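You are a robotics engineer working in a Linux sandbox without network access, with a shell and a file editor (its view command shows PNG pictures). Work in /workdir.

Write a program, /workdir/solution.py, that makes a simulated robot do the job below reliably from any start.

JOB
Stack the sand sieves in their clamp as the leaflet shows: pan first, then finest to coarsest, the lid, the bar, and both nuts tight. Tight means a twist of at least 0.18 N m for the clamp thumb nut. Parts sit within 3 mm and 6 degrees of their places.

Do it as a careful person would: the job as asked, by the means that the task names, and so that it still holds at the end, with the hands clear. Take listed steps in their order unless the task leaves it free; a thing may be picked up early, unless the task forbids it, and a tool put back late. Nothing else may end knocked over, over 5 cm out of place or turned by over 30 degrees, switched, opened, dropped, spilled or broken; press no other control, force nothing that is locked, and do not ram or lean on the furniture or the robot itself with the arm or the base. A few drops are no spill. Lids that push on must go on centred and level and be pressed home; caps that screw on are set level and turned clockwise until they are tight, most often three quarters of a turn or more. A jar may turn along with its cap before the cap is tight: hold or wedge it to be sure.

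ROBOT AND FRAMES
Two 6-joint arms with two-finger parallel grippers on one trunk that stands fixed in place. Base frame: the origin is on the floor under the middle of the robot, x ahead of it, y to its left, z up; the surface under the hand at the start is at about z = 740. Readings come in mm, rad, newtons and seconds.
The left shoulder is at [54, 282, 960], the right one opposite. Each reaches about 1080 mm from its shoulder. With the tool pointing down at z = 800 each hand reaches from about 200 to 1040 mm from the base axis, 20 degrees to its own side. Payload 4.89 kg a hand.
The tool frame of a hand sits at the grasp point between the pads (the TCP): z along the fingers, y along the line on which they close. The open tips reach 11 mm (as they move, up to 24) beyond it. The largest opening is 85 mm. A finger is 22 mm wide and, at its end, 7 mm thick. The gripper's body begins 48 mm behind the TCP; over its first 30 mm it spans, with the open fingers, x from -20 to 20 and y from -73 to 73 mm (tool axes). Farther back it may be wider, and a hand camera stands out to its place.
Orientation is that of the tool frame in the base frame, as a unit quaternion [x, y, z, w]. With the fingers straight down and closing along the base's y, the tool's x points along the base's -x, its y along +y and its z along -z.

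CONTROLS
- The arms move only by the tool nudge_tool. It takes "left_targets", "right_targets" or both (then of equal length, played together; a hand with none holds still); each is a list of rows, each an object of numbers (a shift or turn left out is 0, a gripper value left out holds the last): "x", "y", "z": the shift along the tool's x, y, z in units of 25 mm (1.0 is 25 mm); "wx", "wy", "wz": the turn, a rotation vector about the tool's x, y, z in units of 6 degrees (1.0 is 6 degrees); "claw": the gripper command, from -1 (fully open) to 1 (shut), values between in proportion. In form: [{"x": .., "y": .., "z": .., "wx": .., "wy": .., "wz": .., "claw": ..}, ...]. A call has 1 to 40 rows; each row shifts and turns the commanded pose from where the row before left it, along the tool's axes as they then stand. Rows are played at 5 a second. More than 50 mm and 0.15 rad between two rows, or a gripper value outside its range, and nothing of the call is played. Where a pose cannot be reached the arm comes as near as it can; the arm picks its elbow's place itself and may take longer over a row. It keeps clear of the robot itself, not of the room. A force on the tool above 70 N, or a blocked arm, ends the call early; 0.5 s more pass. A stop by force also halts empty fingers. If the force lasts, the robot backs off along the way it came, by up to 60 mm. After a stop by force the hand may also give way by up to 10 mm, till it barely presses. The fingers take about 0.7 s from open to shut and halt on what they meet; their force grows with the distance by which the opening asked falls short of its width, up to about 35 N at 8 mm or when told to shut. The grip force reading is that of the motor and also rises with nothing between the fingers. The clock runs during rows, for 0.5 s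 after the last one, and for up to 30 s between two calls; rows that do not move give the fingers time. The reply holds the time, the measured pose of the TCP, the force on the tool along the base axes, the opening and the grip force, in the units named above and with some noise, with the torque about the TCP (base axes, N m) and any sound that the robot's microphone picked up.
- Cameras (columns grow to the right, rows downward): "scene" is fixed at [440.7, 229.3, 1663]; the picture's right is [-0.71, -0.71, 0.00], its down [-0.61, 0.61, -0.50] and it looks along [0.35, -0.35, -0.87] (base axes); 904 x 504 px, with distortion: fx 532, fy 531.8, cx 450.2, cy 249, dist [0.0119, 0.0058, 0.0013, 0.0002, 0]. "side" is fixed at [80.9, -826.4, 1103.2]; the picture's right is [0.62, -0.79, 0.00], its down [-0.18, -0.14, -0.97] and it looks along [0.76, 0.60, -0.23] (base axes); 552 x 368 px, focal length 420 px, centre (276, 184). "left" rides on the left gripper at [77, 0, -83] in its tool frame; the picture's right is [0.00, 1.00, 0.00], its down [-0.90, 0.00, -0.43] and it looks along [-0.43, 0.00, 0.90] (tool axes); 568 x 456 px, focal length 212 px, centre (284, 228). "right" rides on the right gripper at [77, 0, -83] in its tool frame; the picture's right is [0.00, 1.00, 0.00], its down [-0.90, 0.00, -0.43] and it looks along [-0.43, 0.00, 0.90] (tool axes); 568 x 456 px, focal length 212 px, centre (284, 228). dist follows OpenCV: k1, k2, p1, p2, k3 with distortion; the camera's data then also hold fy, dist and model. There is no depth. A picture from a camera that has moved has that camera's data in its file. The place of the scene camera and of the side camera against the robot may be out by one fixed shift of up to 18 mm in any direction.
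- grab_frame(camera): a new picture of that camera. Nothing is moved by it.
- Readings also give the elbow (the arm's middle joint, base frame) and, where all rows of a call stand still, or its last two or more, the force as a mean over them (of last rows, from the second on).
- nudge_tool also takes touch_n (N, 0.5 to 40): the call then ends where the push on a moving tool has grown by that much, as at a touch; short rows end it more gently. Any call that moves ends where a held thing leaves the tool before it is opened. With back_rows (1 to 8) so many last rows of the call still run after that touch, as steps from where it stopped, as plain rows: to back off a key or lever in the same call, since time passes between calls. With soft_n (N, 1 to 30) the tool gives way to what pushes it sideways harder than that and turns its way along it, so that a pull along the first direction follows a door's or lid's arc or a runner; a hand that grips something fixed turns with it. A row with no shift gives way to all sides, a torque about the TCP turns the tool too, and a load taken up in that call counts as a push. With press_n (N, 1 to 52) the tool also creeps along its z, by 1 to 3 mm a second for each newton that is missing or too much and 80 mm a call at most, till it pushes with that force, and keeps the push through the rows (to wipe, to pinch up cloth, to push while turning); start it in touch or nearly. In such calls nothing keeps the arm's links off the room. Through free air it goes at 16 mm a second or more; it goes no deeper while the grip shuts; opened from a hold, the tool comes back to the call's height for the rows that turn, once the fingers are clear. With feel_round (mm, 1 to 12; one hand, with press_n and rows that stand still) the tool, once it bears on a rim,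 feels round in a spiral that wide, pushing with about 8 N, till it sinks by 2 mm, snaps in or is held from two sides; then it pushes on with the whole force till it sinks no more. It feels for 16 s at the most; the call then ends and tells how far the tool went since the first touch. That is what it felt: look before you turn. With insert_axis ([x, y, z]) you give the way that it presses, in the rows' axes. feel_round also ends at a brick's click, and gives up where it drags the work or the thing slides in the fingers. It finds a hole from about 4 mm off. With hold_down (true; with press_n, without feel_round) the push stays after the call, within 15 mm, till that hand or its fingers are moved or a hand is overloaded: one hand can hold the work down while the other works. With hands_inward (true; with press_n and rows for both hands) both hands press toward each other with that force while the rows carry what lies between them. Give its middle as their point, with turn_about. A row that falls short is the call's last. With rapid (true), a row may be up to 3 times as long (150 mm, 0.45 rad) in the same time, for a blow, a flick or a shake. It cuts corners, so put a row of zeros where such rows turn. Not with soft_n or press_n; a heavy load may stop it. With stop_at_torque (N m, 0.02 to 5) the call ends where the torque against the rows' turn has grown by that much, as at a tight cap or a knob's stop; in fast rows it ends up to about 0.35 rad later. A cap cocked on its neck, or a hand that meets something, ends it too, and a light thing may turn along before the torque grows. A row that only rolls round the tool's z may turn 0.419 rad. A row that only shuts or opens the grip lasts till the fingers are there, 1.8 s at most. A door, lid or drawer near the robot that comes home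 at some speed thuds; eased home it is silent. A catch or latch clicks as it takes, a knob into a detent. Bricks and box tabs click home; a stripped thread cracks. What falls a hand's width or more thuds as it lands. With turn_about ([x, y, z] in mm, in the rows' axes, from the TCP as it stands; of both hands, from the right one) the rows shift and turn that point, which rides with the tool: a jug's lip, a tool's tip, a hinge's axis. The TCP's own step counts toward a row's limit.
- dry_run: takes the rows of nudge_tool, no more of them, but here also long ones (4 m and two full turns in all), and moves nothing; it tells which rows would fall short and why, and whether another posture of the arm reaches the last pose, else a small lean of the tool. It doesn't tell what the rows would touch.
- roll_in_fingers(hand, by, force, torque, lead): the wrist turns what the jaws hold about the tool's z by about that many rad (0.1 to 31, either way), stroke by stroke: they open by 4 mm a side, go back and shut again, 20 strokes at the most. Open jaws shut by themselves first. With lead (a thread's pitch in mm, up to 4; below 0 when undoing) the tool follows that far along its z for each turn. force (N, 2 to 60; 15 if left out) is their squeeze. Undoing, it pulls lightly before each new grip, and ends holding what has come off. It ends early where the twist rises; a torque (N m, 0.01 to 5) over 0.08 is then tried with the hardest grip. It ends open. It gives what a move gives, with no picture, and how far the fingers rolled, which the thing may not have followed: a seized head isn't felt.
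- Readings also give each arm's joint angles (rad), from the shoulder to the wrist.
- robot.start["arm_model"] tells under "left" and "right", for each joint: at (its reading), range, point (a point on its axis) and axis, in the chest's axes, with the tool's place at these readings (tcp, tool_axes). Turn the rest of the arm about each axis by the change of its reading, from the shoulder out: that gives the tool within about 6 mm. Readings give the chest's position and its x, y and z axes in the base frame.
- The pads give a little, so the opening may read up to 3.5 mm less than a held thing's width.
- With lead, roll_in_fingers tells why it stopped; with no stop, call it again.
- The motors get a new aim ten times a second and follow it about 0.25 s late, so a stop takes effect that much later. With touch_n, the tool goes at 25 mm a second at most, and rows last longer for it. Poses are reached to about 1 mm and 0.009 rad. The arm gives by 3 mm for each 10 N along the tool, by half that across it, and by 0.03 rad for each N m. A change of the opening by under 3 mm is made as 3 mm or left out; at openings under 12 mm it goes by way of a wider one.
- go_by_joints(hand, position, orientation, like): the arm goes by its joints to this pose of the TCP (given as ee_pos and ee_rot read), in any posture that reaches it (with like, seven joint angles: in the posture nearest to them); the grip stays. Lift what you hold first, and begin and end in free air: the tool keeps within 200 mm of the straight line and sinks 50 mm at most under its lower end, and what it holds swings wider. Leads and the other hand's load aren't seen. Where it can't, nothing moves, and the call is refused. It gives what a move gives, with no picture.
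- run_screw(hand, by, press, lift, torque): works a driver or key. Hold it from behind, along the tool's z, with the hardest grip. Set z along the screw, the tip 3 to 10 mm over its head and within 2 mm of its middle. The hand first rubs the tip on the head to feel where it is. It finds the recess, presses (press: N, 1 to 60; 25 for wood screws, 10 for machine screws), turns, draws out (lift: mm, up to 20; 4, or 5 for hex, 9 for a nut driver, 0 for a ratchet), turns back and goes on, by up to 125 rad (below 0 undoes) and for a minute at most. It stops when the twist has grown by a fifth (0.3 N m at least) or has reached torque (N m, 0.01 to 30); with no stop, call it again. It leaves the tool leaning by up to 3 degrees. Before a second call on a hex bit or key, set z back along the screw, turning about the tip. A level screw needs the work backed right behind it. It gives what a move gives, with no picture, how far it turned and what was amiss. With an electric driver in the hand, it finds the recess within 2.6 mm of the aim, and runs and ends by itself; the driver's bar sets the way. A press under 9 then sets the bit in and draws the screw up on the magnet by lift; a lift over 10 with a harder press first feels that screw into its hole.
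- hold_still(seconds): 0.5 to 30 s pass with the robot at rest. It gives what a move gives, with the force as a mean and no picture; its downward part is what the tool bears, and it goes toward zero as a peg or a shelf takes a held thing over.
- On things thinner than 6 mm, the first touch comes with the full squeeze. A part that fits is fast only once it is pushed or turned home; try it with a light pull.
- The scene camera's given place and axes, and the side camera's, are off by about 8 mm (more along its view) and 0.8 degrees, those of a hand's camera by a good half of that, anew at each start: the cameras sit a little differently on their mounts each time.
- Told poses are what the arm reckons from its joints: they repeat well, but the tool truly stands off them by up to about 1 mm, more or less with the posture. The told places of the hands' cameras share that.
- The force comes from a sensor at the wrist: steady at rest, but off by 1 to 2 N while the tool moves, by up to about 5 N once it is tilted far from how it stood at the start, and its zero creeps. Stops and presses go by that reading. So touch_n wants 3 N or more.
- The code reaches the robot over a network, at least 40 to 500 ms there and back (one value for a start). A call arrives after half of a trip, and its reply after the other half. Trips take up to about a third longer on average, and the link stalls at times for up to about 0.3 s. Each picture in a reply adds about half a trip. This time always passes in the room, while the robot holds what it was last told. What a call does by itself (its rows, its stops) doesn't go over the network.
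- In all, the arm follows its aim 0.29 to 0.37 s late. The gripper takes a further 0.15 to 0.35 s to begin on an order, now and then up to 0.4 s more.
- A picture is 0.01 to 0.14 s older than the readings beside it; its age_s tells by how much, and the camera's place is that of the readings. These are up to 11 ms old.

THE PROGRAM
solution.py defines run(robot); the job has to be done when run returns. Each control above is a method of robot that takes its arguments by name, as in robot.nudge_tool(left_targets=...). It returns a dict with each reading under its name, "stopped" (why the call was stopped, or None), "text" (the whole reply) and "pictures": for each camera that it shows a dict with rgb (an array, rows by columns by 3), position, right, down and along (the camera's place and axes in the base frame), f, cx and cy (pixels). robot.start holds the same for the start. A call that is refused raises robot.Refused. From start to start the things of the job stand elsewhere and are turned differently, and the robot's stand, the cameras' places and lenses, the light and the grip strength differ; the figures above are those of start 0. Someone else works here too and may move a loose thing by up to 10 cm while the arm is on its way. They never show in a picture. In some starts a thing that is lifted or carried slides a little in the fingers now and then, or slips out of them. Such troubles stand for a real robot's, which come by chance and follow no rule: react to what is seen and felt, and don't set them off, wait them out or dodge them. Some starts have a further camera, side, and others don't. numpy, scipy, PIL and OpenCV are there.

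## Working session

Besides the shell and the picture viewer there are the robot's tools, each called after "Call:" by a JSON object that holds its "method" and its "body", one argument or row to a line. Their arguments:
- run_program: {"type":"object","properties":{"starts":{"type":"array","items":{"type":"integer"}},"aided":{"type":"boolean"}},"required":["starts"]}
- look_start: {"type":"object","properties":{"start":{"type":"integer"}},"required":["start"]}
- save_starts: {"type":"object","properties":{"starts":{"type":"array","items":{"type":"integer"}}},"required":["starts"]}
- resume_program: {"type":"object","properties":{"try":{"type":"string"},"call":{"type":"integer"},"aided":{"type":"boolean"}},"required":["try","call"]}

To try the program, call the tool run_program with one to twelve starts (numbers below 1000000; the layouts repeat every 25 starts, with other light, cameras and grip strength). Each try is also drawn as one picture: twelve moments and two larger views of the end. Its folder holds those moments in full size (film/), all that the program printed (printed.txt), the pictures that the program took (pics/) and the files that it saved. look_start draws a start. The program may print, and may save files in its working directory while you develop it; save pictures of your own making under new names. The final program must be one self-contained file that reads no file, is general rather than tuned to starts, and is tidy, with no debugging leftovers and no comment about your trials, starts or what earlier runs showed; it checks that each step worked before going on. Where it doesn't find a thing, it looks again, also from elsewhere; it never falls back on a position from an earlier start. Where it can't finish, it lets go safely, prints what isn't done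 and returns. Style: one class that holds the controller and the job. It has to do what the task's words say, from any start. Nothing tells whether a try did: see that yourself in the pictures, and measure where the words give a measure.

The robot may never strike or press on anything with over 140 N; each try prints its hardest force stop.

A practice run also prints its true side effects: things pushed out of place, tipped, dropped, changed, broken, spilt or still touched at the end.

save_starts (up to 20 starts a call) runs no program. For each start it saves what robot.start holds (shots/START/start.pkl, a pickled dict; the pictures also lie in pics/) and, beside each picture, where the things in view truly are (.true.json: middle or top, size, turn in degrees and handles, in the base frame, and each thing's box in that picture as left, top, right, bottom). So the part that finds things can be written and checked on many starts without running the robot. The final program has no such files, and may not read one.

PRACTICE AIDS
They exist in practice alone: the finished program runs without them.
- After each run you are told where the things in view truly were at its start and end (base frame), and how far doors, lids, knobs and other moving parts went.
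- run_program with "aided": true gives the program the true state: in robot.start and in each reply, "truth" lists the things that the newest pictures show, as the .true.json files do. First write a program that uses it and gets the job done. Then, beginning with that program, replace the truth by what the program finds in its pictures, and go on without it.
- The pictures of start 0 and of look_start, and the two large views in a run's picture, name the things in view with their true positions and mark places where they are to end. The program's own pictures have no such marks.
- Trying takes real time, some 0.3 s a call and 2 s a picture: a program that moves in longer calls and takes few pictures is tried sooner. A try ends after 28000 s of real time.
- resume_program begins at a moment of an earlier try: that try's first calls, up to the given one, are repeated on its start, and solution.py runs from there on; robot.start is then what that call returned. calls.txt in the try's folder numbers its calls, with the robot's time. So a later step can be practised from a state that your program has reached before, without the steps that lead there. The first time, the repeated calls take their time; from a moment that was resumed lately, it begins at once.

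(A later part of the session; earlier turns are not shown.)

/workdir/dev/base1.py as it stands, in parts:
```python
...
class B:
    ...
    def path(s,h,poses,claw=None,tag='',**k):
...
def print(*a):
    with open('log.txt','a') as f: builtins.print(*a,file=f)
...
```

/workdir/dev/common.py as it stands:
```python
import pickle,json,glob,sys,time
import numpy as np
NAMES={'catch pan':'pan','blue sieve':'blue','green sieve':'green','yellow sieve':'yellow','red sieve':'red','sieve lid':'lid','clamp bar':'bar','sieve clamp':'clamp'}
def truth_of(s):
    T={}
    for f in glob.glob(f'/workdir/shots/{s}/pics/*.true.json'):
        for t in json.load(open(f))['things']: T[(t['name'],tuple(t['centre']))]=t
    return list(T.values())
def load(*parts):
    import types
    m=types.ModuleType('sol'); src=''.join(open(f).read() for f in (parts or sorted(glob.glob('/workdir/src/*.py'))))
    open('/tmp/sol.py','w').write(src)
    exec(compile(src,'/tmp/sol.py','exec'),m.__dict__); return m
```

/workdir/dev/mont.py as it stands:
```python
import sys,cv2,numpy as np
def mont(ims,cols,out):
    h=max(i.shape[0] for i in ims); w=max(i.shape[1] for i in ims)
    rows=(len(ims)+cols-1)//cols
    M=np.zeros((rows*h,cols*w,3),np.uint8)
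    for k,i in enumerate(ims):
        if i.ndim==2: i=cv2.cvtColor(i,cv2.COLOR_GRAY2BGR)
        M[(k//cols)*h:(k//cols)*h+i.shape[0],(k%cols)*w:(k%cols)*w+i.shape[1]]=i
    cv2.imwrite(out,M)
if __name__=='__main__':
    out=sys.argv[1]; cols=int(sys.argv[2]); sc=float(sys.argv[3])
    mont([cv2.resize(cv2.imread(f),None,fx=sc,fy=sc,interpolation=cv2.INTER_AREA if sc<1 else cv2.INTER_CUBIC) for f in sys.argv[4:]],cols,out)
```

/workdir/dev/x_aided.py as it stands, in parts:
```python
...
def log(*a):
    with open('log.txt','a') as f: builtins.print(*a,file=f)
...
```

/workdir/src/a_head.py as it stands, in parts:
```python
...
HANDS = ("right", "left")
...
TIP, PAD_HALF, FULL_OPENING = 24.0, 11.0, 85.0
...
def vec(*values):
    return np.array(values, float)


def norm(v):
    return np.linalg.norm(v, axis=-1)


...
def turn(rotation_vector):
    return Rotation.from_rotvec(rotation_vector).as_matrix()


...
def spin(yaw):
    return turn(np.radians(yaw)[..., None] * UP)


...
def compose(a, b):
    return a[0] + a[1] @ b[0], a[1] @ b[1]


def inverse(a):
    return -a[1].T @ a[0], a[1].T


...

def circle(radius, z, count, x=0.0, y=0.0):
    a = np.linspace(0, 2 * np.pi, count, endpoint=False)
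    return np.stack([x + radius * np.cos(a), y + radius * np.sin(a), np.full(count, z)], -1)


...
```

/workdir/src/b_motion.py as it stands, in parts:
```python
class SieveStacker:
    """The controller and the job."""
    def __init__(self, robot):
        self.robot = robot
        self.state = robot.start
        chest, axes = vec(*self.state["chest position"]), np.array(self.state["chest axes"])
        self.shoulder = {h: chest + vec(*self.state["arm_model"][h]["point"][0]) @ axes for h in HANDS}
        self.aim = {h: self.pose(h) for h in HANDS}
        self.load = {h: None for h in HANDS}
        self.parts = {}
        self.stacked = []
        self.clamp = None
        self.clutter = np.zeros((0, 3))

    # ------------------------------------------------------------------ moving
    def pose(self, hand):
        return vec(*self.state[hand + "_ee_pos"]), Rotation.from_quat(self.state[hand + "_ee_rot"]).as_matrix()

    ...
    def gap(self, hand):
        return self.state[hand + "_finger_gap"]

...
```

Call:
{"method": "run_program", "body": {
  "starts": [50,51,52,53,54,55,56,57,58,59],
  "aided": true
}}

```text
start 50: the program ran to its end; ended at 119 s after 73 calls; force stops 0; side effects: none; picture: runs/017_start50/film.png
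truly, at the start (base frame, mm): sieve clamp middle [865.0, -200.0, 841.0], turned -90.0 degrees; catch pan middle [722.0, -262.0, 757.0], turned 5.0 degrees; blue sieve middle [883.0, -27.0, 757.0], turned 89.0 degrees; green sieve middle [898.0, -658.0, 757.0], turned 59.0 degrees; yellow sieve middle [757.0, 136.0, 757.0], turned -60.0 degrees; red sieve middle [985.0, -386.0, 757.0], turned 164.0 degrees; sieve lid middle [719.0, -80.0, 753.0], turned 82.0 degrees; clamp bar middle [977.0, -62.0, 757.0], turned 85.0 degrees; clamp thumb nut middle [915.0, 125.0, 747.0], turned -102.0 degrees; clamp thumb nut middle [884.0, -390.0, 747.0], turned 132.0 degrees
truly, at the end (base frame, mm): sieve clamp middle [865.0, -200.0, 841.0], turned -90.0 degrees; catch pan middle [722.0, -262.0, 757.0], turned 5.0 degrees; blue sieve middle [883.0, -27.0, 757.0], turned 89.0 degrees; green sieve middle [898.0, -658.0, 757.0], turned 59.0 degrees; yellow sieve middle [757.0, 136.0, 757.0], turned -60.0 degrees; red sieve middle [985.0, -386.0, 757.0], turned 164.0 degrees; sieve lid middle [719.0, -80.0, 753.0], turned 82.0 degrees; clamp bar middle [977.0, -62.0, 757.0], turned 85.0 degrees; clamp thumb nut middle [915.0, 125.0, 747.0], turned -102.0 degrees; clamp thumb nut middle [884.0, -390.0, 747.0], turned 132.0 degrees

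start 51: the program ran to its end; ended at 130 s after 70 calls; force stops 0; side effects: none; picture: runs/017_start51/film.png
truly, at the start (base frame, mm): sieve clamp middle [863.0, -125.0, 841.0], turned 23.0 degrees; catch pan middle [662.0, -342.0, 757.0], turned -72.0 degrees; blue sieve middle [836.0, 312.0, 757.0], turned -176.0 degrees; green sieve middle [753.0, -526.0, 757.0], turned -38.0 degrees; yellow sieve middle [659.0, 103.0, 757.0], turned -45.0 degrees; red sieve middle [925.0, -328.0, 757.0], turned 124.0 degrees; sieve lid middle [916.0, 167.0, 753.0], turned 14.0 degrees; clamp bar middle [808.0, 85.0, 757.0], turned -95.0 degrees; clamp thumb nut middle [623.0, 244.0, 747.0], turned 79.0 degrees; clamp thumb nut middle [763.0, -273.0, 747.0], turned 58.0 degrees
truly, at the end (base frame, mm): sieve clamp middle [863.0, -125.0, 841.0], turned 23.0 degrees; catch pan middle [662.0, -342.0, 757.0], turned -72.0 degrees; blue sieve middle [836.0, 312.0, 757.0], turned -176.0 degrees; green sieve middle [753.0, -526.0, 757.0], turned -38.0 degrees; yellow sieve middle [659.0, 103.0, 757.0], turned -45.0 degrees; red sieve middle [925.0, -328.0, 757.0], turned 124.0 degrees; sieve lid middle [916.0, 167.0, 753.0], turned 14.0 degrees; clamp bar middle [808.0, 85.0, 757.0], turned -95.0 degrees; clamp thumb nut middle [623.0, 244.0, 747.0], turned 79.0 degrees; clamp thumb nut middle [763.0, -273.0, 747.0], turned 58.0 degrees; sieve leaflet middle [1131.0, -117.0, 873.0], turned -93.0 degrees

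start 52: the program ran to its end; ended at 127 s after 73 calls; force stops 0; side effects: none; picture: runs/017_start52/film.png
truly, at the start (base frame, mm): sieve clamp middle [855.0, -223.0, 841.0], turned 0.0 degrees; catch pan middle [758.0, -610.0, 757.0], turned -46.0 degrees; blue sieve middle [913.0, 197.0, 757.0], turned -162.0 degrees; green sieve middle [785.0, -406.0, 757.0], turned -178.0 degrees; yellow sieve middle [908.0, -16.0, 757.0], turned 88.0 degrees; red sieve middle [966.0, -666.0, 757.0], turned -166.0 degrees; sieve lid middle [756.0, -5.0, 753.0], turned 124.0 degrees; clamp bar middle [672.0, -364.0, 757.0], turned 97.0 degrees; clamp thumb nut middle [801.0, 233.0, 747.0], turned 3.0 degrees; clamp thumb nut middle [890.0, -522.0, 747.0], turned -17.0 degrees
truly, at the end (base frame, mm): sieve clamp middle [855.0, -223.0, 841.0], turned 0.0 degrees; catch pan middle [731.0, -556.0, 757.0], turned -47.0 degrees; blue sieve middle [913.0, 197.0, 757.0], turned -162.0 degrees; green sieve middle [785.0, -406.0, 757.0], turned -178.0 degrees; yellow sieve middle [908.0, -16.0, 757.0], turned 88.0 degrees; red sieve middle [966.0, -666.0, 757.0], turned -166.0 degrees; sieve lid middle [756.0, -5.0, 753.0], turned 124.0 degrees; clamp bar middle [672.0, -364.0, 757.0], turned 97.0 degrees; clamp thumb nut middle [801.0, 233.0, 747.0], turned 3.0 degrees; clamp thumb nut middle [890.0, -522.0, 747.0], turned -17.0 degrees

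start 53: the program ran to its end; ended at 123 s after 73 calls; force stops 0; side effects: none; picture: runs/017_start53/film.png
truly, at the start (base frame, mm): sieve clamp middle [765.0, -236.0, 841.0], turned -98.0 degrees; catch pan middle [692.0, -456.0, 757.0], turned -74.0 degrees; blue sieve middle [832.0, -29.0, 757.0], turned -63.0 degrees; green sieve middle [717.0, -628.0, 757.0], turned 14.0 degrees; yellow sieve middle [694.0, 243.0, 757.0], turned -85.0 degrees; red sieve middle [872.0, -564.0, 757.0], turned -135.0 degrees; sieve lid middle [678.0, 52.0, 753.0], turned -78.0 degrees; clamp bar middle [637.0, -186.0, 757.0], turned 101.0 degrees; clamp thumb nut middle [819.0, 99.0, 747.0], turned -1.0 degrees; clamp thumb nut middle [921.0, -398.0, 747.0], turned 60.0 degrees
truly, at the end (base frame, mm): sieve clamp middle [765.0, -236.0, 841.0], turned -98.0 degrees; catch pan middle [692.0, -456.0, 757.0], turned -74.0 degrees; blue sieve middle [832.0, -29.0, 757.0], turned -63.0 degrees; green sieve middle [717.0, -628.0, 757.0], turned 14.0 degrees; yellow sieve middle [722.0, 294.0, 757.0], turned -85.0 degrees; red sieve middle [872.0, -564.0, 757.0], turned -135.0 degrees; sieve lid middle [678.0, 52.0, 753.0], turned -78.0 degrees; clamp bar middle [637.0, -186.0, 757.0], turned 101.0 degrees; clamp thumb nut middle [819.0, 99.0, 747.0], turned -1.0 degrees; clamp thumb nut middle [921.0, -398.0, 747.0], turned 60.0 degrees; sieve leaflet middle [1108.0, -328.0, 873.0], turned -88.0 degrees

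start 54: the program ran to its end; ended at 128 s after 73 calls; force stops 0; side effects: none; picture: runs/017_start54/film.png
truly, at the start (base frame, mm): sieve clamp middle [883.0, -267.0, 841.0], turned 102.0 degrees; catch pan middle [692.0, -505.0, 757.0], turned 91.0 degrees; blue sieve middle [819.0, -14.0, 757.0], turned -165.0 degrees; green sieve middle [743.0, -680.0, 757.0], turned -92.0 degrees; yellow sieve middle [731.0, 192.0, 757.0], turned -36.0 degrees; red sieve middle [901.0, -466.0, 757.0], turned 118.0 degrees; sieve lid middle [663.0, -85.0, 753.0], turned 160.0 degrees; clamp bar middle [693.0, -285.0, 757.0], turned -70.0 degrees; clamp thumb nut middle [885.0, 109.0, 747.0], turned -129.0 degrees; clamp thumb nut middle [962.0, -586.0, 747.0], turned 157.0 degrees
truly, at the end (base frame, mm): sieve clamp middle [883.0, -267.0, 841.0], turned 102.0 degrees; catch pan middle [692.0, -505.0, 757.0], turned 91.0 degrees; blue sieve middle [819.0, -14.0, 757.0], turned -165.0 degrees; green sieve middle [743.0, -680.0, 757.0], turned -92.0 degrees; yellow sieve middle [731.0, 192.0, 757.0], turned -36.0 degrees; red sieve middle [901.0, -466.0, 757.0], turned 118.0 degrees; sieve lid middle [663.0, -85.0, 753.0], turned 160.0 degrees; clamp bar middle [693.0, -285.0, 757.0], turned -70.0 degrees; clamp thumb nut middle [885.0, 109.0, 747.0], turned -129.0 degrees; clamp thumb nut middle [962.0, -586.0, 747.0], turned 157.0 degrees

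start 55: the program ran to its end; ended at 111 s after 70 calls; force stops 0; side effects: none; picture: runs/017_start55/film.png
truly, at the start (base frame, mm): sieve clamp middle [856.0, -112.0, 841.0], turned 80.0 degrees; catch pan middle [782.0, -339.0, 757.0], turned -104.0 degrees; blue sieve middle [709.0, 246.0, 757.0], turned 137.0 degrees; green sieve middle [784.0, -593.0, 757.0], turned 102.0 degrees; yellow sieve middle [934.0, 248.0, 757.0], turned -48.0 degrees; red sieve middle [975.0, -337.0, 757.0], turned -16.0 degrees; sieve lid middle [751.0, 86.0, 753.0], turned -69.0 degrees; clamp bar middle [665.0, -137.0, 757.0], turned 104.0 degrees; clamp thumb nut middle [623.0, 4.0, 747.0], turned 146.0 degrees; clamp thumb nut middle [674.0, -358.0, 747.0], turned -85.0 degrees
truly, at the end (base frame, mm): sieve clamp middle [856.0, -112.0, 841.0], turned 80.0 degrees; catch pan middle [782.0, -339.0, 757.0], turned -104.0 degrees; blue sieve middle [709.0, 246.0, 757.0], turned 137.0 degrees; green sieve middle [784.0, -593.0, 757.0], turned 102.0 degrees; yellow sieve middle [934.0, 248.0, 757.0], turned -48.0 degrees; red sieve middle [975.0, -337.0, 757.0], turned -16.0 degrees; sieve lid middle [751.0, 86.0, 753.0], turned -69.0 degrees; clamp bar middle [665.0, -137.0, 757.0], turned 104.0 degrees; clamp thumb nut middle [623.0, 4.0, 747.0], turned 146.0 degrees; clamp thumb nut middle [674.0, -358.0, 747.0], turned -85.0 degrees; sieve leaflet middle [1159.0, -90.0, 873.0], turned -90.0 degrees

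start 56: the program ran to its end; ended at 141 s after 80 calls; force stops 0; side effects: none; picture: runs/017_start56/film.png
truly, at the start (base frame, mm): sieve clamp middle [888.0, -162.0, 841.0], turned 131.0 degrees; catch pan middle [744.0, -404.0, 757.0], turned 80.0 degrees; blue sieve middle [898.0, 67.0, 757.0], turned -56.0 degrees; green sieve middle [735.0, -586.0, 757.0], turned 112.0 degrees; yellow sieve middle [713.0, 95.0, 757.0], turned 99.0 degrees; red sieve middle [911.0, -369.0, 757.0], turned -145.0 degrees; sieve lid middle [1063.0, 209.0, 753.0], turned 31.0 degrees; clamp bar middle [696.0, -182.0, 757.0], turned -110.0 degrees; clamp thumb nut middle [768.0, -7.0, 747.0], turned 169.0 degrees; clamp thumb nut middle [842.0, -554.0, 747.0], turned 31.0 degrees
truly, at the end (base frame, mm): sieve clamp middle [888.0, -162.0, 841.0], turned 131.0 degrees; catch pan middle [744.0, -404.0, 757.0], turned 80.0 degrees; blue sieve middle [898.0, 67.0, 757.0], turned -56.0 degrees; green sieve middle [735.0, -586.0, 757.0], turned 112.0 degrees; yellow sieve middle [713.0, 95.0, 757.0], turned 99.0 degrees; red sieve middle [911.0, -369.0, 757.0], turned -145.0 degrees; sieve lid middle [1063.0, 209.0, 753.0], turned 31.0 degrees; clamp bar middle [696.0, -182.0, 757.0], turned -110.0 degrees; clamp thumb nut middle [768.0, -7.0, 747.0], turned 169.0 degrees; clamp thumb nut middle [842.0, -554.0, 747.0], turned 31.0 degrees; sieve leaflet middle [1175.0, -135.0, 873.0], turned -97.0 degrees

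start 57: the program ran to its end; ended at 122 s after 73 calls; force stops 0; side effects: none; picture: runs/017_start57/film.png
truly, at the start (base frame, mm): sieve clamp middle [887.0, -148.0, 841.0], turned 2.0 degrees; catch pan middle [721.0, -322.0, 757.0], turned 99.0 degrees; blue sieve middle [999.0, 85.0, 757.0], turned -83.0 degrees; green sieve middle [745.0, -529.0, 757.0], turned -157.0 degrees; yellow sieve middle [838.0, 250.0, 757.0], turned 122.0 degrees; red sieve middle [941.0, -329.0, 757.0], turned -94.0 degrees; sieve lid middle [752.0, 8.0, 753.0], turned 87.0 degrees; clamp bar middle [697.0, -154.0, 757.0], turned -122.0 degrees; clamp thumb nut middle [874.0, 18.0, 747.0], turned -159.0 degrees; clamp thumb nut middle [895.0, -585.0, 747.0], turned 130.0 degrees
truly, at the end (base frame, mm): sieve clamp middle [887.0, -148.0, 841.0], turned 2.0 degrees; catch pan middle [721.0, -322.0, 757.0], turned 99.0 degrees; blue sieve middle [999.0, 85.0, 757.0], turned -83.0 degrees; green sieve middle [745.0, -529.0, 757.0], turned -157.0 degrees; yellow sieve middle [838.0, 250.0, 757.0], turned 122.0 degrees; red sieve middle [941.0, -329.0, 757.0], turned -94.0 degrees; sieve lid middle [752.0, 8.0, 753.0], turned 87.0 degrees; clamp bar middle [697.0, -154.0, 757.0], turned -122.0 degrees; clamp thumb nut middle [874.0, 18.0, 747.0], turned -159.0 degrees; clamp thumb nut middle [895.0, -585.0, 747.0], turned 130.0 degrees; sieve leaflet middle [1160.0, -264.0, 873.0], turned -86.0 degrees

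start 58: the program ran to its end; ended at 146 s after 83 calls; force stops 0; side effects: none; picture: runs/017_start58/film.png
truly, at the start (base frame, mm): sieve clamp middle [834.0, -194.0, 841.0], turned -83.0 degrees; catch pan middle [677.0, -392.0, 757.0], turned 90.0 degrees; blue sieve middle [867.0, 157.0, 757.0], turned 101.0 degrees; green sieve middle [705.0, -597.0, 757.0], turned -91.0 degrees; yellow sieve middle [708.0, 211.0, 757.0], turned 44.0 degrees; red sieve middle [882.0, -439.0, 757.0], turned -100.0 degrees; sieve lid middle [680.0, 61.0, 753.0], turned 86.0 degrees; clamp bar middle [717.0, -166.0, 757.0], turned 94.0 degrees; clamp thumb nut middle [802.0, 7.0, 747.0], turned 145.0 degrees; clamp thumb nut middle [828.0, -344.0, 747.0], turned 8.0 degrees
truly, at the end (base frame, mm): sieve clamp middle [834.0, -194.0, 841.0], turned -83.0 degrees; catch pan middle [677.0, -392.0, 757.0], turned 90.0 degrees; blue sieve middle [867.0, 157.0, 757.0], turned 101.0 degrees; green sieve middle [705.0, -597.0, 757.0], turned -91.0 degrees; yellow sieve middle [708.0, 211.0, 757.0], turned 44.0 degrees; red sieve middle [882.0, -439.0, 757.0], turned -100.0 degrees; sieve lid middle [680.0, 61.0, 753.0], turned 86.0 degrees; clamp bar middle [717.0, -166.0, 757.0], turned 94.0 degrees; clamp thumb nut middle [802.0, 7.0, 747.0], turned 145.0 degrees; clamp thumb nut middle [828.0, -344.0, 747.0], turned 8.0 degrees

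start 59: the program ran to its end; ended at 141 s after 78 calls; force stops 0; side effects: none; picture: runs/017_start59/film.png
truly, at the start (base frame, mm): sieve clamp middle [889.0, -196.0, 841.0], turned -106.0 degrees; catch pan middle [728.0, -489.0, 757.0], turned -30.0 degrees; blue sieve middle [891.0, 55.0, 757.0], turned -69.0 degrees; green sieve middle [912.0, -597.0, 757.0], turned 86.0 degrees; yellow sieve middle [655.0, 149.0, 757.0], turned 8.0 degrees; red sieve middle [902.0, -405.0, 757.0], turned 32.0 degrees; sieve lid middle [654.0, -1.0, 753.0], turned -94.0 degrees; clamp bar middle [696.0, -172.0, 757.0], turned 143.0 degrees; clamp thumb nut middle [758.0, 74.0, 747.0], turned 65.0 degrees; clamp thumb nut middle [709.0, -322.0, 747.0], turned 91.0 degrees
truly, at the end (base frame, mm): sieve clamp middle [889.0, -196.0, 841.0], turned -106.0 degrees; catch pan middle [728.0, -489.0, 757.0], turned -30.0 degrees; blue sieve middle [891.0, 55.0, 757.0], turned -69.0 degrees; green sieve middle [912.0, -597.0, 757.0], turned 86.0 degrees; yellow sieve middle [655.0, 149.0, 757.0], turned 8.0 degrees; red sieve middle [902.0, -405.0, 757.0], turned 32.0 degrees; sieve lid middle [654.0, -1.0, 753.0], turned -94.0 degrees; clamp bar middle [696.0, -172.0, 757.0], turned 143.0 degrees; clamp thumb nut middle [758.0, 74.0, 747.0], turned 65.0 degrees; clamp thumb nut middle [709.0, -322.0, 747.0], turned 91.0 degrees; sieve leaflet middle [1132.0, -257.0, 873.0], turned -87.0 degrees
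```

```bash
cd /workdir; cat runs/017_*/log.txt 2>/dev/null; du -sh runs/017_start50; cat > dev/pm.py <<'E'
import sys,cv2,pickle,glob
sys.path.insert(0,'/workdir/dev')
from mont import mont
cols=int(sys.argv[1]); sc=float(sys.argv[2]); ims=[]
for a in sys.argv[3:]:
    run,k=a.split(':')
    d=pickle.load(open(glob.glob('/workdir/runs/%s/p%03d.pkl'%(run,int(k)))[0],'rb'))
    i=cv2.resize(d['rgb'][:,:,::-1],None,fx=sc,fy=sc,interpolation=cv2.INTER_AREA)
    cv2.putText(i,a+' '+str(d['tag']),(4,16),0,.5,(0,255,0),1); ims.append(i)
mont(ims,cols,'/workdir/pics/m.png')
E
python3 dev/pm.py 5 .7 $(for s in 50 51 52 53 54 55 56 57 58 59; do echo 017_start$s:3 017_start$s:7; done)
```

```text
survey 760 60 out of reach
survey 760 -30 out of reach
noplan bar
survey 760 60 out of reach
survey 760 -30 out of reach
survey 760 60 out of reach
survey 760 -30 out of reach
MOVED2 pan [ 758. -610.  740.] [ 731. -556.  740.]
survey 760 60 out of reach
survey 760 -30 out of reach
MOVED2 yellow [694. 243. 740.] [722. 294. 740.]
survey 760 60 out of reach
survey 760 -30 out of reach
noplan bar
survey 760 60 out of reach
survey 760 -30 out of reach
survey 760 60 out of reach
survey 760 -30 out of reach
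survey 760 60 out of reach
survey 760 -30 out of reach
survey 760 60 out of reach
survey 760 -30 out of reach
survey 760 60 out of reach
survey 760 -30 out of reach
37M	runs/017_start50
```

View /workdir/pics/m.png

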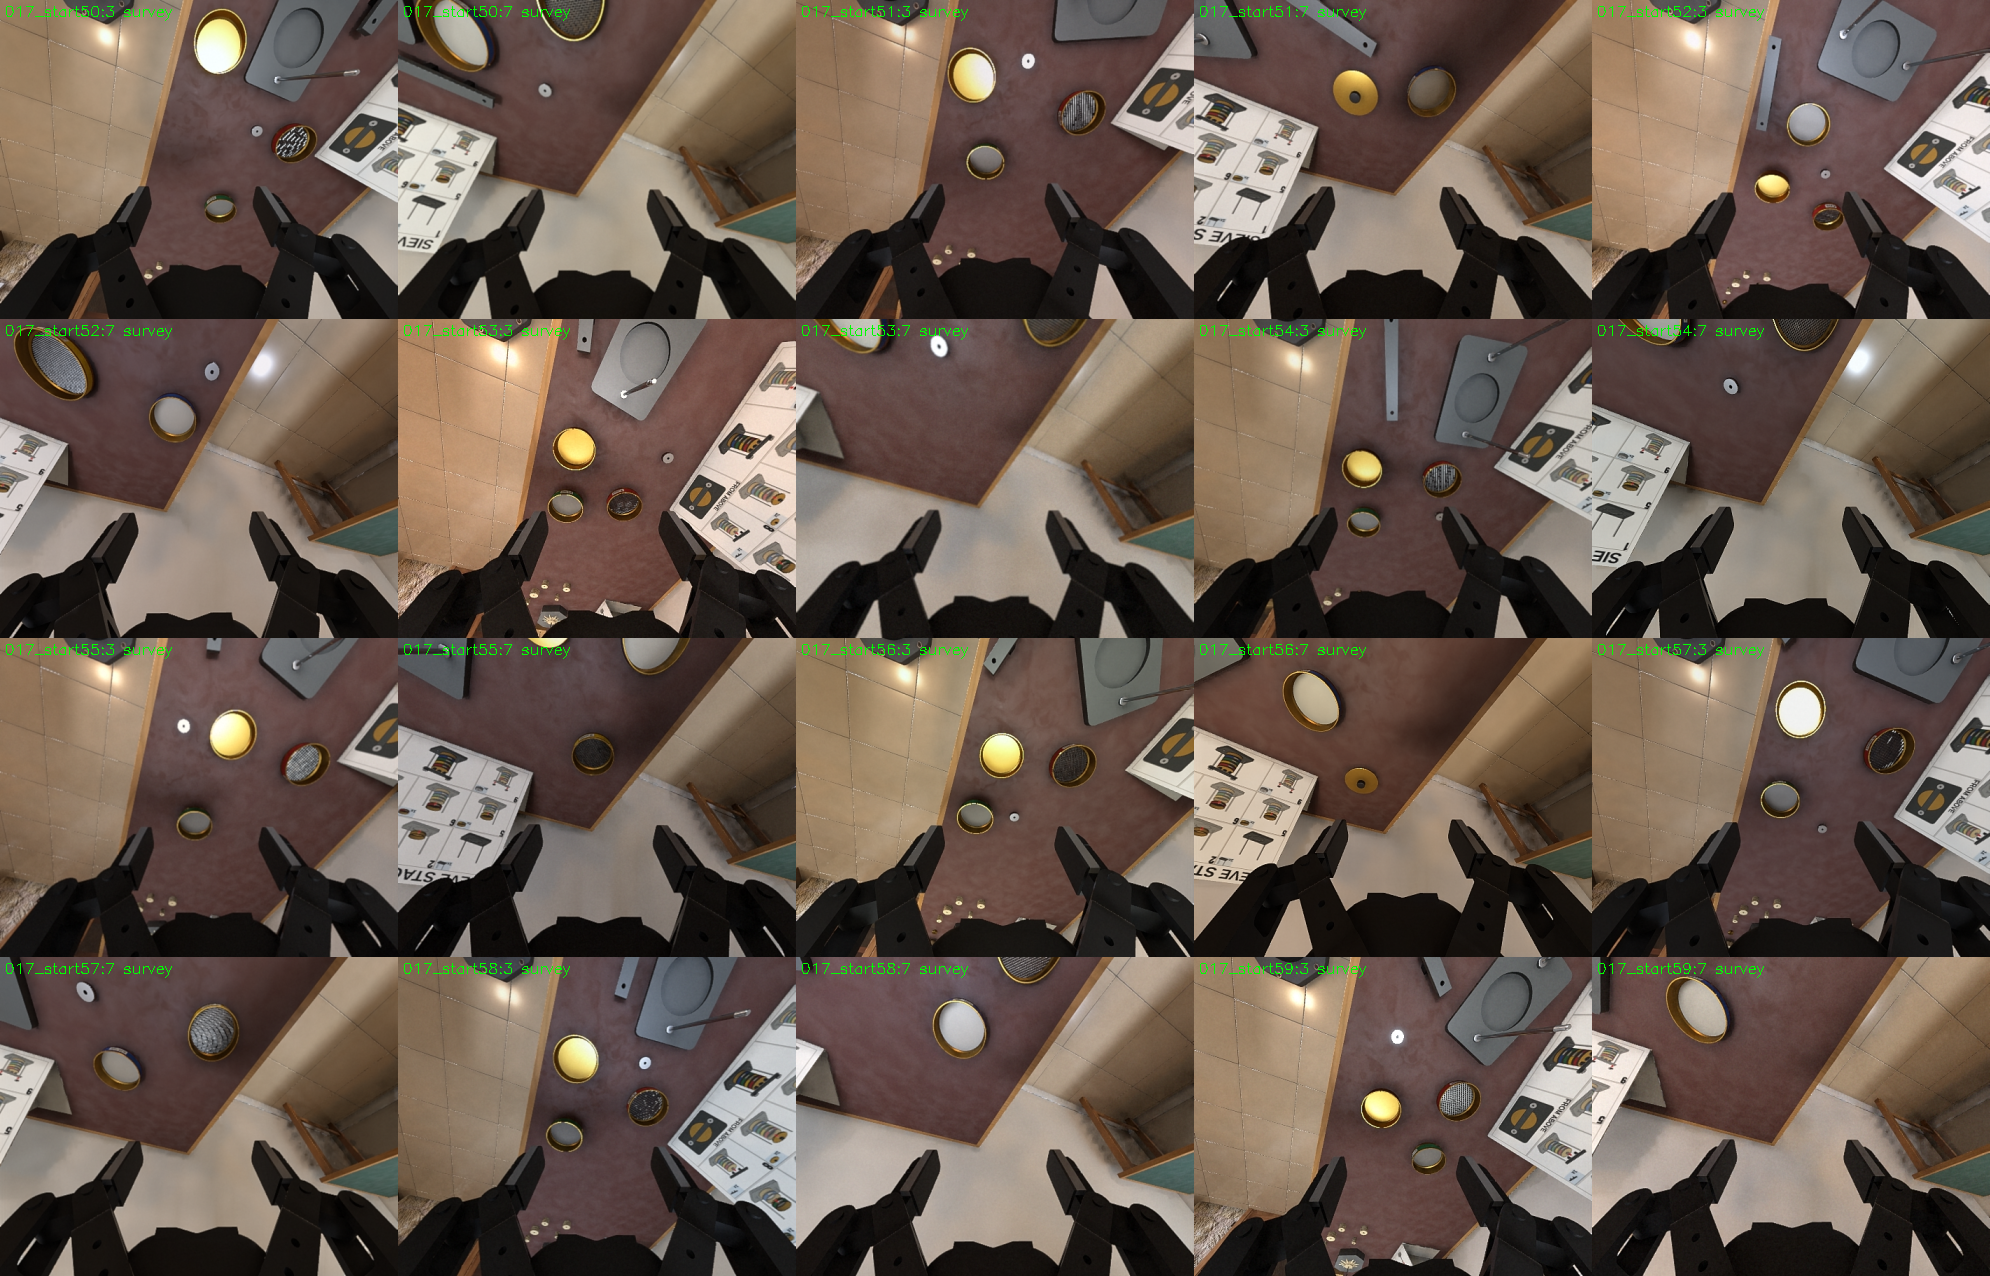

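```bash
cd /workdir && cat > dev/data.py <<'E'
import pickle,glob,sys
import numpy as np
from common import *
def pics(run):
    out=[]
    for f in sorted(glob.glob('/workdir/runs/%s/p[0-9]*.pkl'%run)):
        d=pickle.load(open(f,'rb')); d['i']=int(f[-7:-4]); out.append(d)
    return out
def things(ds):
    T={}
    for d in ds:
        for t in d['truth'] or []:
            n=NAMES.get(t['name']) or ('nut' if 'nut' in t['name'] else None)
            if n=='nut': n='nut%d'%t['yaw']
            if n: T.setdefault(n,t)
    return T
def proj(d,P):
    R=np.array([d['right'],d['down'],d['along']]); q=(np.asarray(P,float)-d['position'])@R.T
    return q[...,:2]/q[...,2:]*d['f']+(d['cx'],d['cy'])
E
cat > /tmp/cs.py <<'E'
import sys; sys.path.insert(0,'/workdir/dev')
from data import *
import cv2,matplotlib
E
cd dev && python3 - <<'E'
from data import *
import cv2
np.set_printoptions(precision=2,suppress=True,linewidth=200)
for s in range(50,60):
    ds=[d for d in pics('017_start%d'%s) if d['tag']=='survey']; T=things(ds)
    for cam in('right','left'):
        S={k:[] for k in('table','plate','bar','nut')}
        for d in ds:
            if d['cam']!=cam: continue
            im=cv2.GaussianBlur(d['rgb'].astype(np.float32),(0,0),.8)
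            def add(k,P):
                uv=proj(d,P).round().astype(int); ok=(uv[:,0]>2)&(uv[:,0]<565)&(uv[:,1]>2)&(uv[:,1]<240); uv=uv[ok]
                S[k]+=list(im[uv[:,1],uv[:,0]])
            P=np.random.rand(3000,3)*(330,950,0)+(680,-700,740)
            for n,t in T.items(): P=P[np.linalg.norm(P[:,:2]-t['centre'][:2],axis=1)>{'cla':150,'bar':115,'nut':35}.get(n[:3],95)]
            add('table',P)
            for k,n,h,z in(('plate','clamp',(60,55),758),('bar','bar',(60,3),774)):
                t=T[n];a=np.radians(t['yaw']);R=np.array([[np.cos(a),np.sin(a)],[-np.sin(a),np.cos(a)]])
                add(k,np.column_stack([(np.random.rand(100,2)*2-1)*h@R+t['centre'][:2],np.full(100,z)]))
        o=''
        for k,v in S.items():
            if len(v)<10: continue
            v=np.array(v); l=np.log(v+6); a=l[:,0]-l[:,1]; b=l[:,2]-l[:,1]
            o+=' |%s G%s a%s b%s'%(k[0],np.percentile(v[:,1],[3,50,97]).round(),np.percentile(a,[3,50,97]),np.percentile(b,[3,97]))
        print(s,cam[0],o)
E
```

```text
50 r  |t G[52. 73. 85.] a[0.22 0.27 0.34] b[-0.07 -0.  ] |p G[ 57. 100. 111.] a[-0.05 -0.04 -0.03] b[0.01 0.05] |b G[ 89.  91. 129.] a[-0.03 -0.02  0.05] b[-0.06  0.01]
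50 l  |t G[39. 66. 85.] a[0.23 0.29 0.34] b[-0.11 -0.04] |p G[ 61. 114. 132.] a[-0.05 -0.04 -0.03] b[-0.01  0.02] |b G[ 97. 107. 110.] a[-0.04 -0.03 -0.02] b[-0.02 -0.  ]
51 r  |t G[48. 65. 78.] a[0.27 0.32 0.38] b[-0.07 -0.01] |p G[ 46.  91. 101.] a[-0.01  0.01  0.04] b[-0.    0.04] |b G[88. 91. 95.] a[-0.    0.01  0.02] b[-0.    0.02]
51 l  |t G[38. 65. 81.] a[0.26 0.31 0.37] b[-0.09 -0.02] |p G[ 65.  91. 125.] a[-0.03 -0.01  0.  ] b[0.   0.04] |b G[ 51.  84. 130.] a[-0.02 -0.01  0.04] b[-0.04  0.04]
52 r  |t G[54. 79. 91.] a[0.23 0.28 0.36] b[-0.05  0.02] |p G[ 45. 109. 125.] a[-0.05 -0.04 -0.01] b[0.03 0.08] |b G[ 78. 109. 154.] a[-0.05 -0.03 -0.01] b[0.04 0.09]
52 l  |t G[32. 63. 86.] a[0.22 0.3  0.37] b[-0.09  0.03] |p G[ 54. 106. 123.] a[-0.05 -0.03 -0.02] b[0.04 0.08] |b G[110. 118. 124.] a[-0.05 -0.04 -0.04] b[0.06 0.08]
53 r  |t G[60. 79. 96.] a[0.29 0.35 0.42] b[-0.14 -0.07] |p G[ 44. 108. 150.] a[0.02 0.04 0.23] b[-0.11 -0.01] |b G[ 68. 110. 137.] a[0.03 0.05 0.1 ] b[-0.11 -0.03]
53 l  |t G[42. 72. 93.] a[0.21 0.28 0.34] b[-0.09 -0.02] |p G[ 56. 122. 147.] a[-0.07 -0.05  0.06] b[-0.02  0.05] |b G[116. 139. 156.] a[-0.06 -0.05 -0.03] b[0.01 0.05]
54 r  |t G[42. 59. 75.] a[0.23 0.29 0.37] b[-0.1  -0.01] |p G[49. 87. 97.] a[-0.07 -0.05 -0.03] b[0.   0.05] |b G[ 59.  93. 143.] a[-0.06 -0.04  0.  ] b[-0.01  0.06]
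54 l  |t G[31. 54. 68.] a[0.21 0.28 0.33] b[-0.09 -0.  ] |p G[26. 77. 89.] a[-0.09 -0.07  0.16] b[-0.04  0.05] |b G[107. 115. 118.] a[-0.09 -0.08 -0.07] b[0.05 0.06]
55 r  |t G[50. 65. 84.] a[0.23 0.29 0.35] b[-0.07 -0.01] |p G[ 48.  85. 110.] a[-0.04 -0.02  0.1 ] b[-0.03  0.03] |b G[ 71. 112. 123.] a[-0.03 -0.02  0.01] b[0.01 0.04]
55 l  |t G[39. 63. 77.] a[0.22 0.28 0.33] b[-0.05  0.01] |p G[ 58.  95. 118.] a[-0.06 -0.05 -0.03] b[0.03 0.07] |b G[100. 132. 143.] a[-0.05 -0.04 -0.04] b[0.04 0.07]
56 r  |t G[51. 74. 88.] a[0.23 0.28 0.35] b[-0.15 -0.09] |p G[ 44. 104. 117.] a[-0.04 -0.03 -0.02] b[-0.09 -0.05] |b G[ 88. 113. 131.] a[-0.04 -0.03 -0.01] b[-0.08 -0.05]
56 l  |t G[37. 66. 87.] a[0.28 0.35 0.41] b[-0.19 -0.14] |p G[ 46. 110. 125.] a[0.02 0.03 0.2 ] b[-0.16 -0.09] |b G[102. 119. 164.] a[0.02 0.03 0.07] b[-0.1  -0.08]
57 r  |t G[50. 61. 71.] a[0.22 0.27 0.33] b[-0.04  0.03] |p G[46. 87. 97.] a[-0.07 -0.05 -0.04] b[0.04 0.07] |b G[ 48.  94. 102.] a[-0.06 -0.04  0.03] b[0.02 0.07]
57 l  |t G[32. 60. 72.] a[0.24 0.3  0.36] b[-0.12 -0.01] |p G[ 67.  95. 112.] a[-0.05 -0.04 -0.02] b[0.01 0.05] |b G[ 74. 106. 150.] a[-0.05 -0.03 -0.  ] b[0.01 0.06]
58 r  |t G[51. 65. 78.] a[0.2  0.25 0.31] b[-0.01  0.06] |p G[ 53.  92. 114.] a[-0.1  -0.07 -0.02] b[0.06 0.11] |b G[ 65. 102. 116.] a[-0.09 -0.07 -0.03] b[0.06 0.1 ]
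58 l  |t G[42. 70. 85.] a[0.22 0.28 0.34] b[-0.05  0.04] |p G[ 48. 113. 134.] a[-0.07 -0.05  0.05] b[0.05 0.1 ] |b G[120. 139. 167.] a[-0.06 -0.05 -0.04] b[0.07 0.1 ]
59 r  |t G[47. 65. 85.] a[0.22 0.29 0.36] b[-0.1  -0.02] |p G[ 43.  92. 111.] a[-0.05 -0.03  0.05] b[-0.02  0.03] |b G[ 33. 101. 119.] a[-0.04 -0.02  0.1 ] b[-0.09  0.02]
59 l  |t G[36. 62. 89.] a[0.25 0.32 0.39] b[-0.12 -0.03] |p G[ 49. 106. 123.] a[-0.02 -0.    0.01] b[-0.02  0.02] |b G[114. 132. 148.] a[-0.02 -0.01  0.01] b[-0.01  0.02]
```

```bash
cd /workdir && python3 - <<'E'
import re
s=open('src/b_motion.py').read()
s=s.replace('''        self.clutter = np.zeros((0, 3))
''','''        self.eye = {h: compose(inverse(self.pose(h)), self.told_pose(self.state["pictures"][h])) for h in HANDS}
        self.mount = {h: np.zeros(6) for h in HANDS}
        self.table_tint = {}
        self.clutter = None
''')
open('src/b_motion.py','w').write(s)
s=open('src/a_head.py').read()
s=s.replace('''def circle(''','''def shifted(pose, change):
    """The pose after a small shift and turn (six numbers, mm and rad) along its own axes."""
    return compose(pose, (change[:3], turn(change[3:])))


def placed(pose, points):
    return pose[0] + points @ pose[1].T


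def sample(image, pixels):
    """Values of a picture between its pixels; zero outside of it."""
    rows = pixels.reshape(-1, pixels.shape[-2], 2).astype(np.float32)
    return cv2.remap(image, rows, None, cv2.INTER_LINEAR).reshape(pixels.shape[:-1] + image.shape[2:])


def circle(''')
open('src/a_head.py','w').write(s)
E
cat > src/c_vision.py <<'E'

    # ------------------------------------------------------------------ seeing

    @staticmethod
    def told_pose(picture):
        axes = np.column_stack([picture[key] for key in ("right", "down", "along")])
        return vec(*picture["position"]), Rotation.from_matrix(axes).as_matrix()

    def snap(self, hand):
        """A picture from a hand's camera, with its tints (log of red and of blue over green) and what the hand hides."""
        picture = self.robot.grab_frame(camera=hand)["pictures"][hand]
        image = cv2.GaussianBlur(picture["rgb"].astype(np.float32), (0, 0), 0.6)
        logs, told = np.log(image + 6), self.told_pose(picture)
        view = Record(hand=hand, told=told, tool=compose(told, inverse(self.eye[hand])), image=image,
                      tint=logs[..., ::2] - logs[..., 1:2], focal=picture["f"], centre=vec(picture["cx"], picture["cy"]))
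        view.clear = np.zeros(image.shape[:2], np.float32)
        view.clear[3:-3, 3:-3] = 1
        for corners in self.hand_hulls(self.gap(hand)):
            self.blot(view.clear, view, placed(view.tool, corners))
        return view

    @staticmethod
    def hand_hulls(opening):
        """Corner points, in the tool frame, of convex pieces that cover the gripper as its camera sees it."""
        half, tip = opening / 2, TIP - 13.0 * (opening / FULL_OPENING) ** 3
        pieces = [[(12, half - 1, tip + 1), (12, half + 8, tip + 1), (12, half + 15, tip - 10),
                   (12, half + 17, tip - 45), (12, half - 1, tip - 45)],
                  [(20, half + 2, tip - 38), (20, half + 20, tip - 38), (20, 26, -90), (20, 2, -90)],
                  [(14, half + 18, tip - 40), (14, half + 32, tip - 42), (14, 62 + 0.3 * half, -78), (14, 20, -95)],
                  [(22, 0, -50), (22, 36, -50), (38, 42, -80), (38, 0, -80)]]
        return [vec(*[(sx * x, sy * y, z) for x, y, z in piece for sx in (-1, 1)]) for piece in pieces for sy in (-1, 1)]

    def camera(self, view):
        return shifted(view.told, self.mount[view.hand])

    def project(self, view, points):
        position, axes = self.camera(view)
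        local = (points - position) @ axes
        return (view.centre + view.focal * local[..., :2] / local[..., 2:].clip(5)).clip(-9999, 9999)

    def blot(self, mask, view, corners):
        cv2.fillConvexPoly(mask, cv2.convexHull(self.project(view, corners).round().astype(np.int32)), 0)
E
cat > dev/rig.py <<'E'
from data import *
import cv2,types
from mont import mont
np.set_printoptions(precision=2,suppress=True,linewidth=220)
M=load()
globals().update({k:v for k,v in M.__dict__.items() if not k.startswith('__')})
class Fake:
    def __init__(s): s.start=pickle.load(open('/workdir/shots/0/start.pkl','rb'))
    def grab_frame(s,camera): return {'pictures':{camera:s.d}}
def new(): return SieveStacker(Fake())
def snap(S,d):
    S.robot.d=d; S.state=dict(S.state,**d['read']); v=S.snap(d['cam']); v.d=d; return v
def tpose(t):
    return vec(*t['centre'][:2],t['foot_top_z'][0] if t['tilt']==0 else t['centre'][2]-t['size'][2]/2),spin(t['yaw'])
def bgr(v,k=1): return cv2.resize(v.d['rgb'][:,:,::-1],None,fx=k,fy=k,interpolation=cv2.INTER_CUBIC)
E
cd dev && python3 - <<'E'
from rig import *
S=new(); print(S.eye)
ds=pics('016_start4'); ims=[]
for i in (0,41,60,68,77,95):
    v=snap(S,ds[i]); im=bgr(v); im=(255*(im/255)**.6).astype(np.uint8)
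    c,_=cv2.findContours(v.clear.astype(np.uint8),cv2.RETR_LIST,cv2.CHAIN_APPROX_NONE); cv2.drawContours(im,c,-1,(0,255,0),1); ims.append(im[150:])
mont(ims,3,'../pics/m.png')
for s in (50,53,57):
    d=pics('017_start%d'%s)[2]; S.state=dict(S.state,**d['read']); print(compose(inverse(S.pose('right')),S.told_pose(d)))
E
```

```text
{'right': (array([ 77.4 ,  -0.22, -82.  ]), array([[ 0.  , -0.9 , -0.43],
       [ 1.  ,  0.  ,  0.  ],
       [-0.  , -0.43,  0.9 ]])), 'left': (array([ 76.3,   0.9, -83.3]), array([[-0.  , -0.9 , -0.43],
       [ 1.  , -0.  ,  0.  ],
       [-0.  , -0.43,  0.9 ]]))}
(array([ 77.52,  -0.51, -81.97]), array([[ 0.  , -0.9 , -0.43],
       [ 1.  ,  0.  ,  0.  ],
       [-0.  , -0.43,  0.9 ]]))
(array([ 77.34,  -0.6 , -82.26]), array([[-0.  , -0.9 , -0.43],
       [ 1.  , -0.  ,  0.  ],
       [-0.  , -0.43,  0.9 ]]))
(array([ 77.28,  -0.21, -81.9 ]), array([[-0.  , -0.9 , -0.43],
       [ 1.  , -0.  , -0.  ],
       [ 0.  , -0.43,  0.9 ]]))
```

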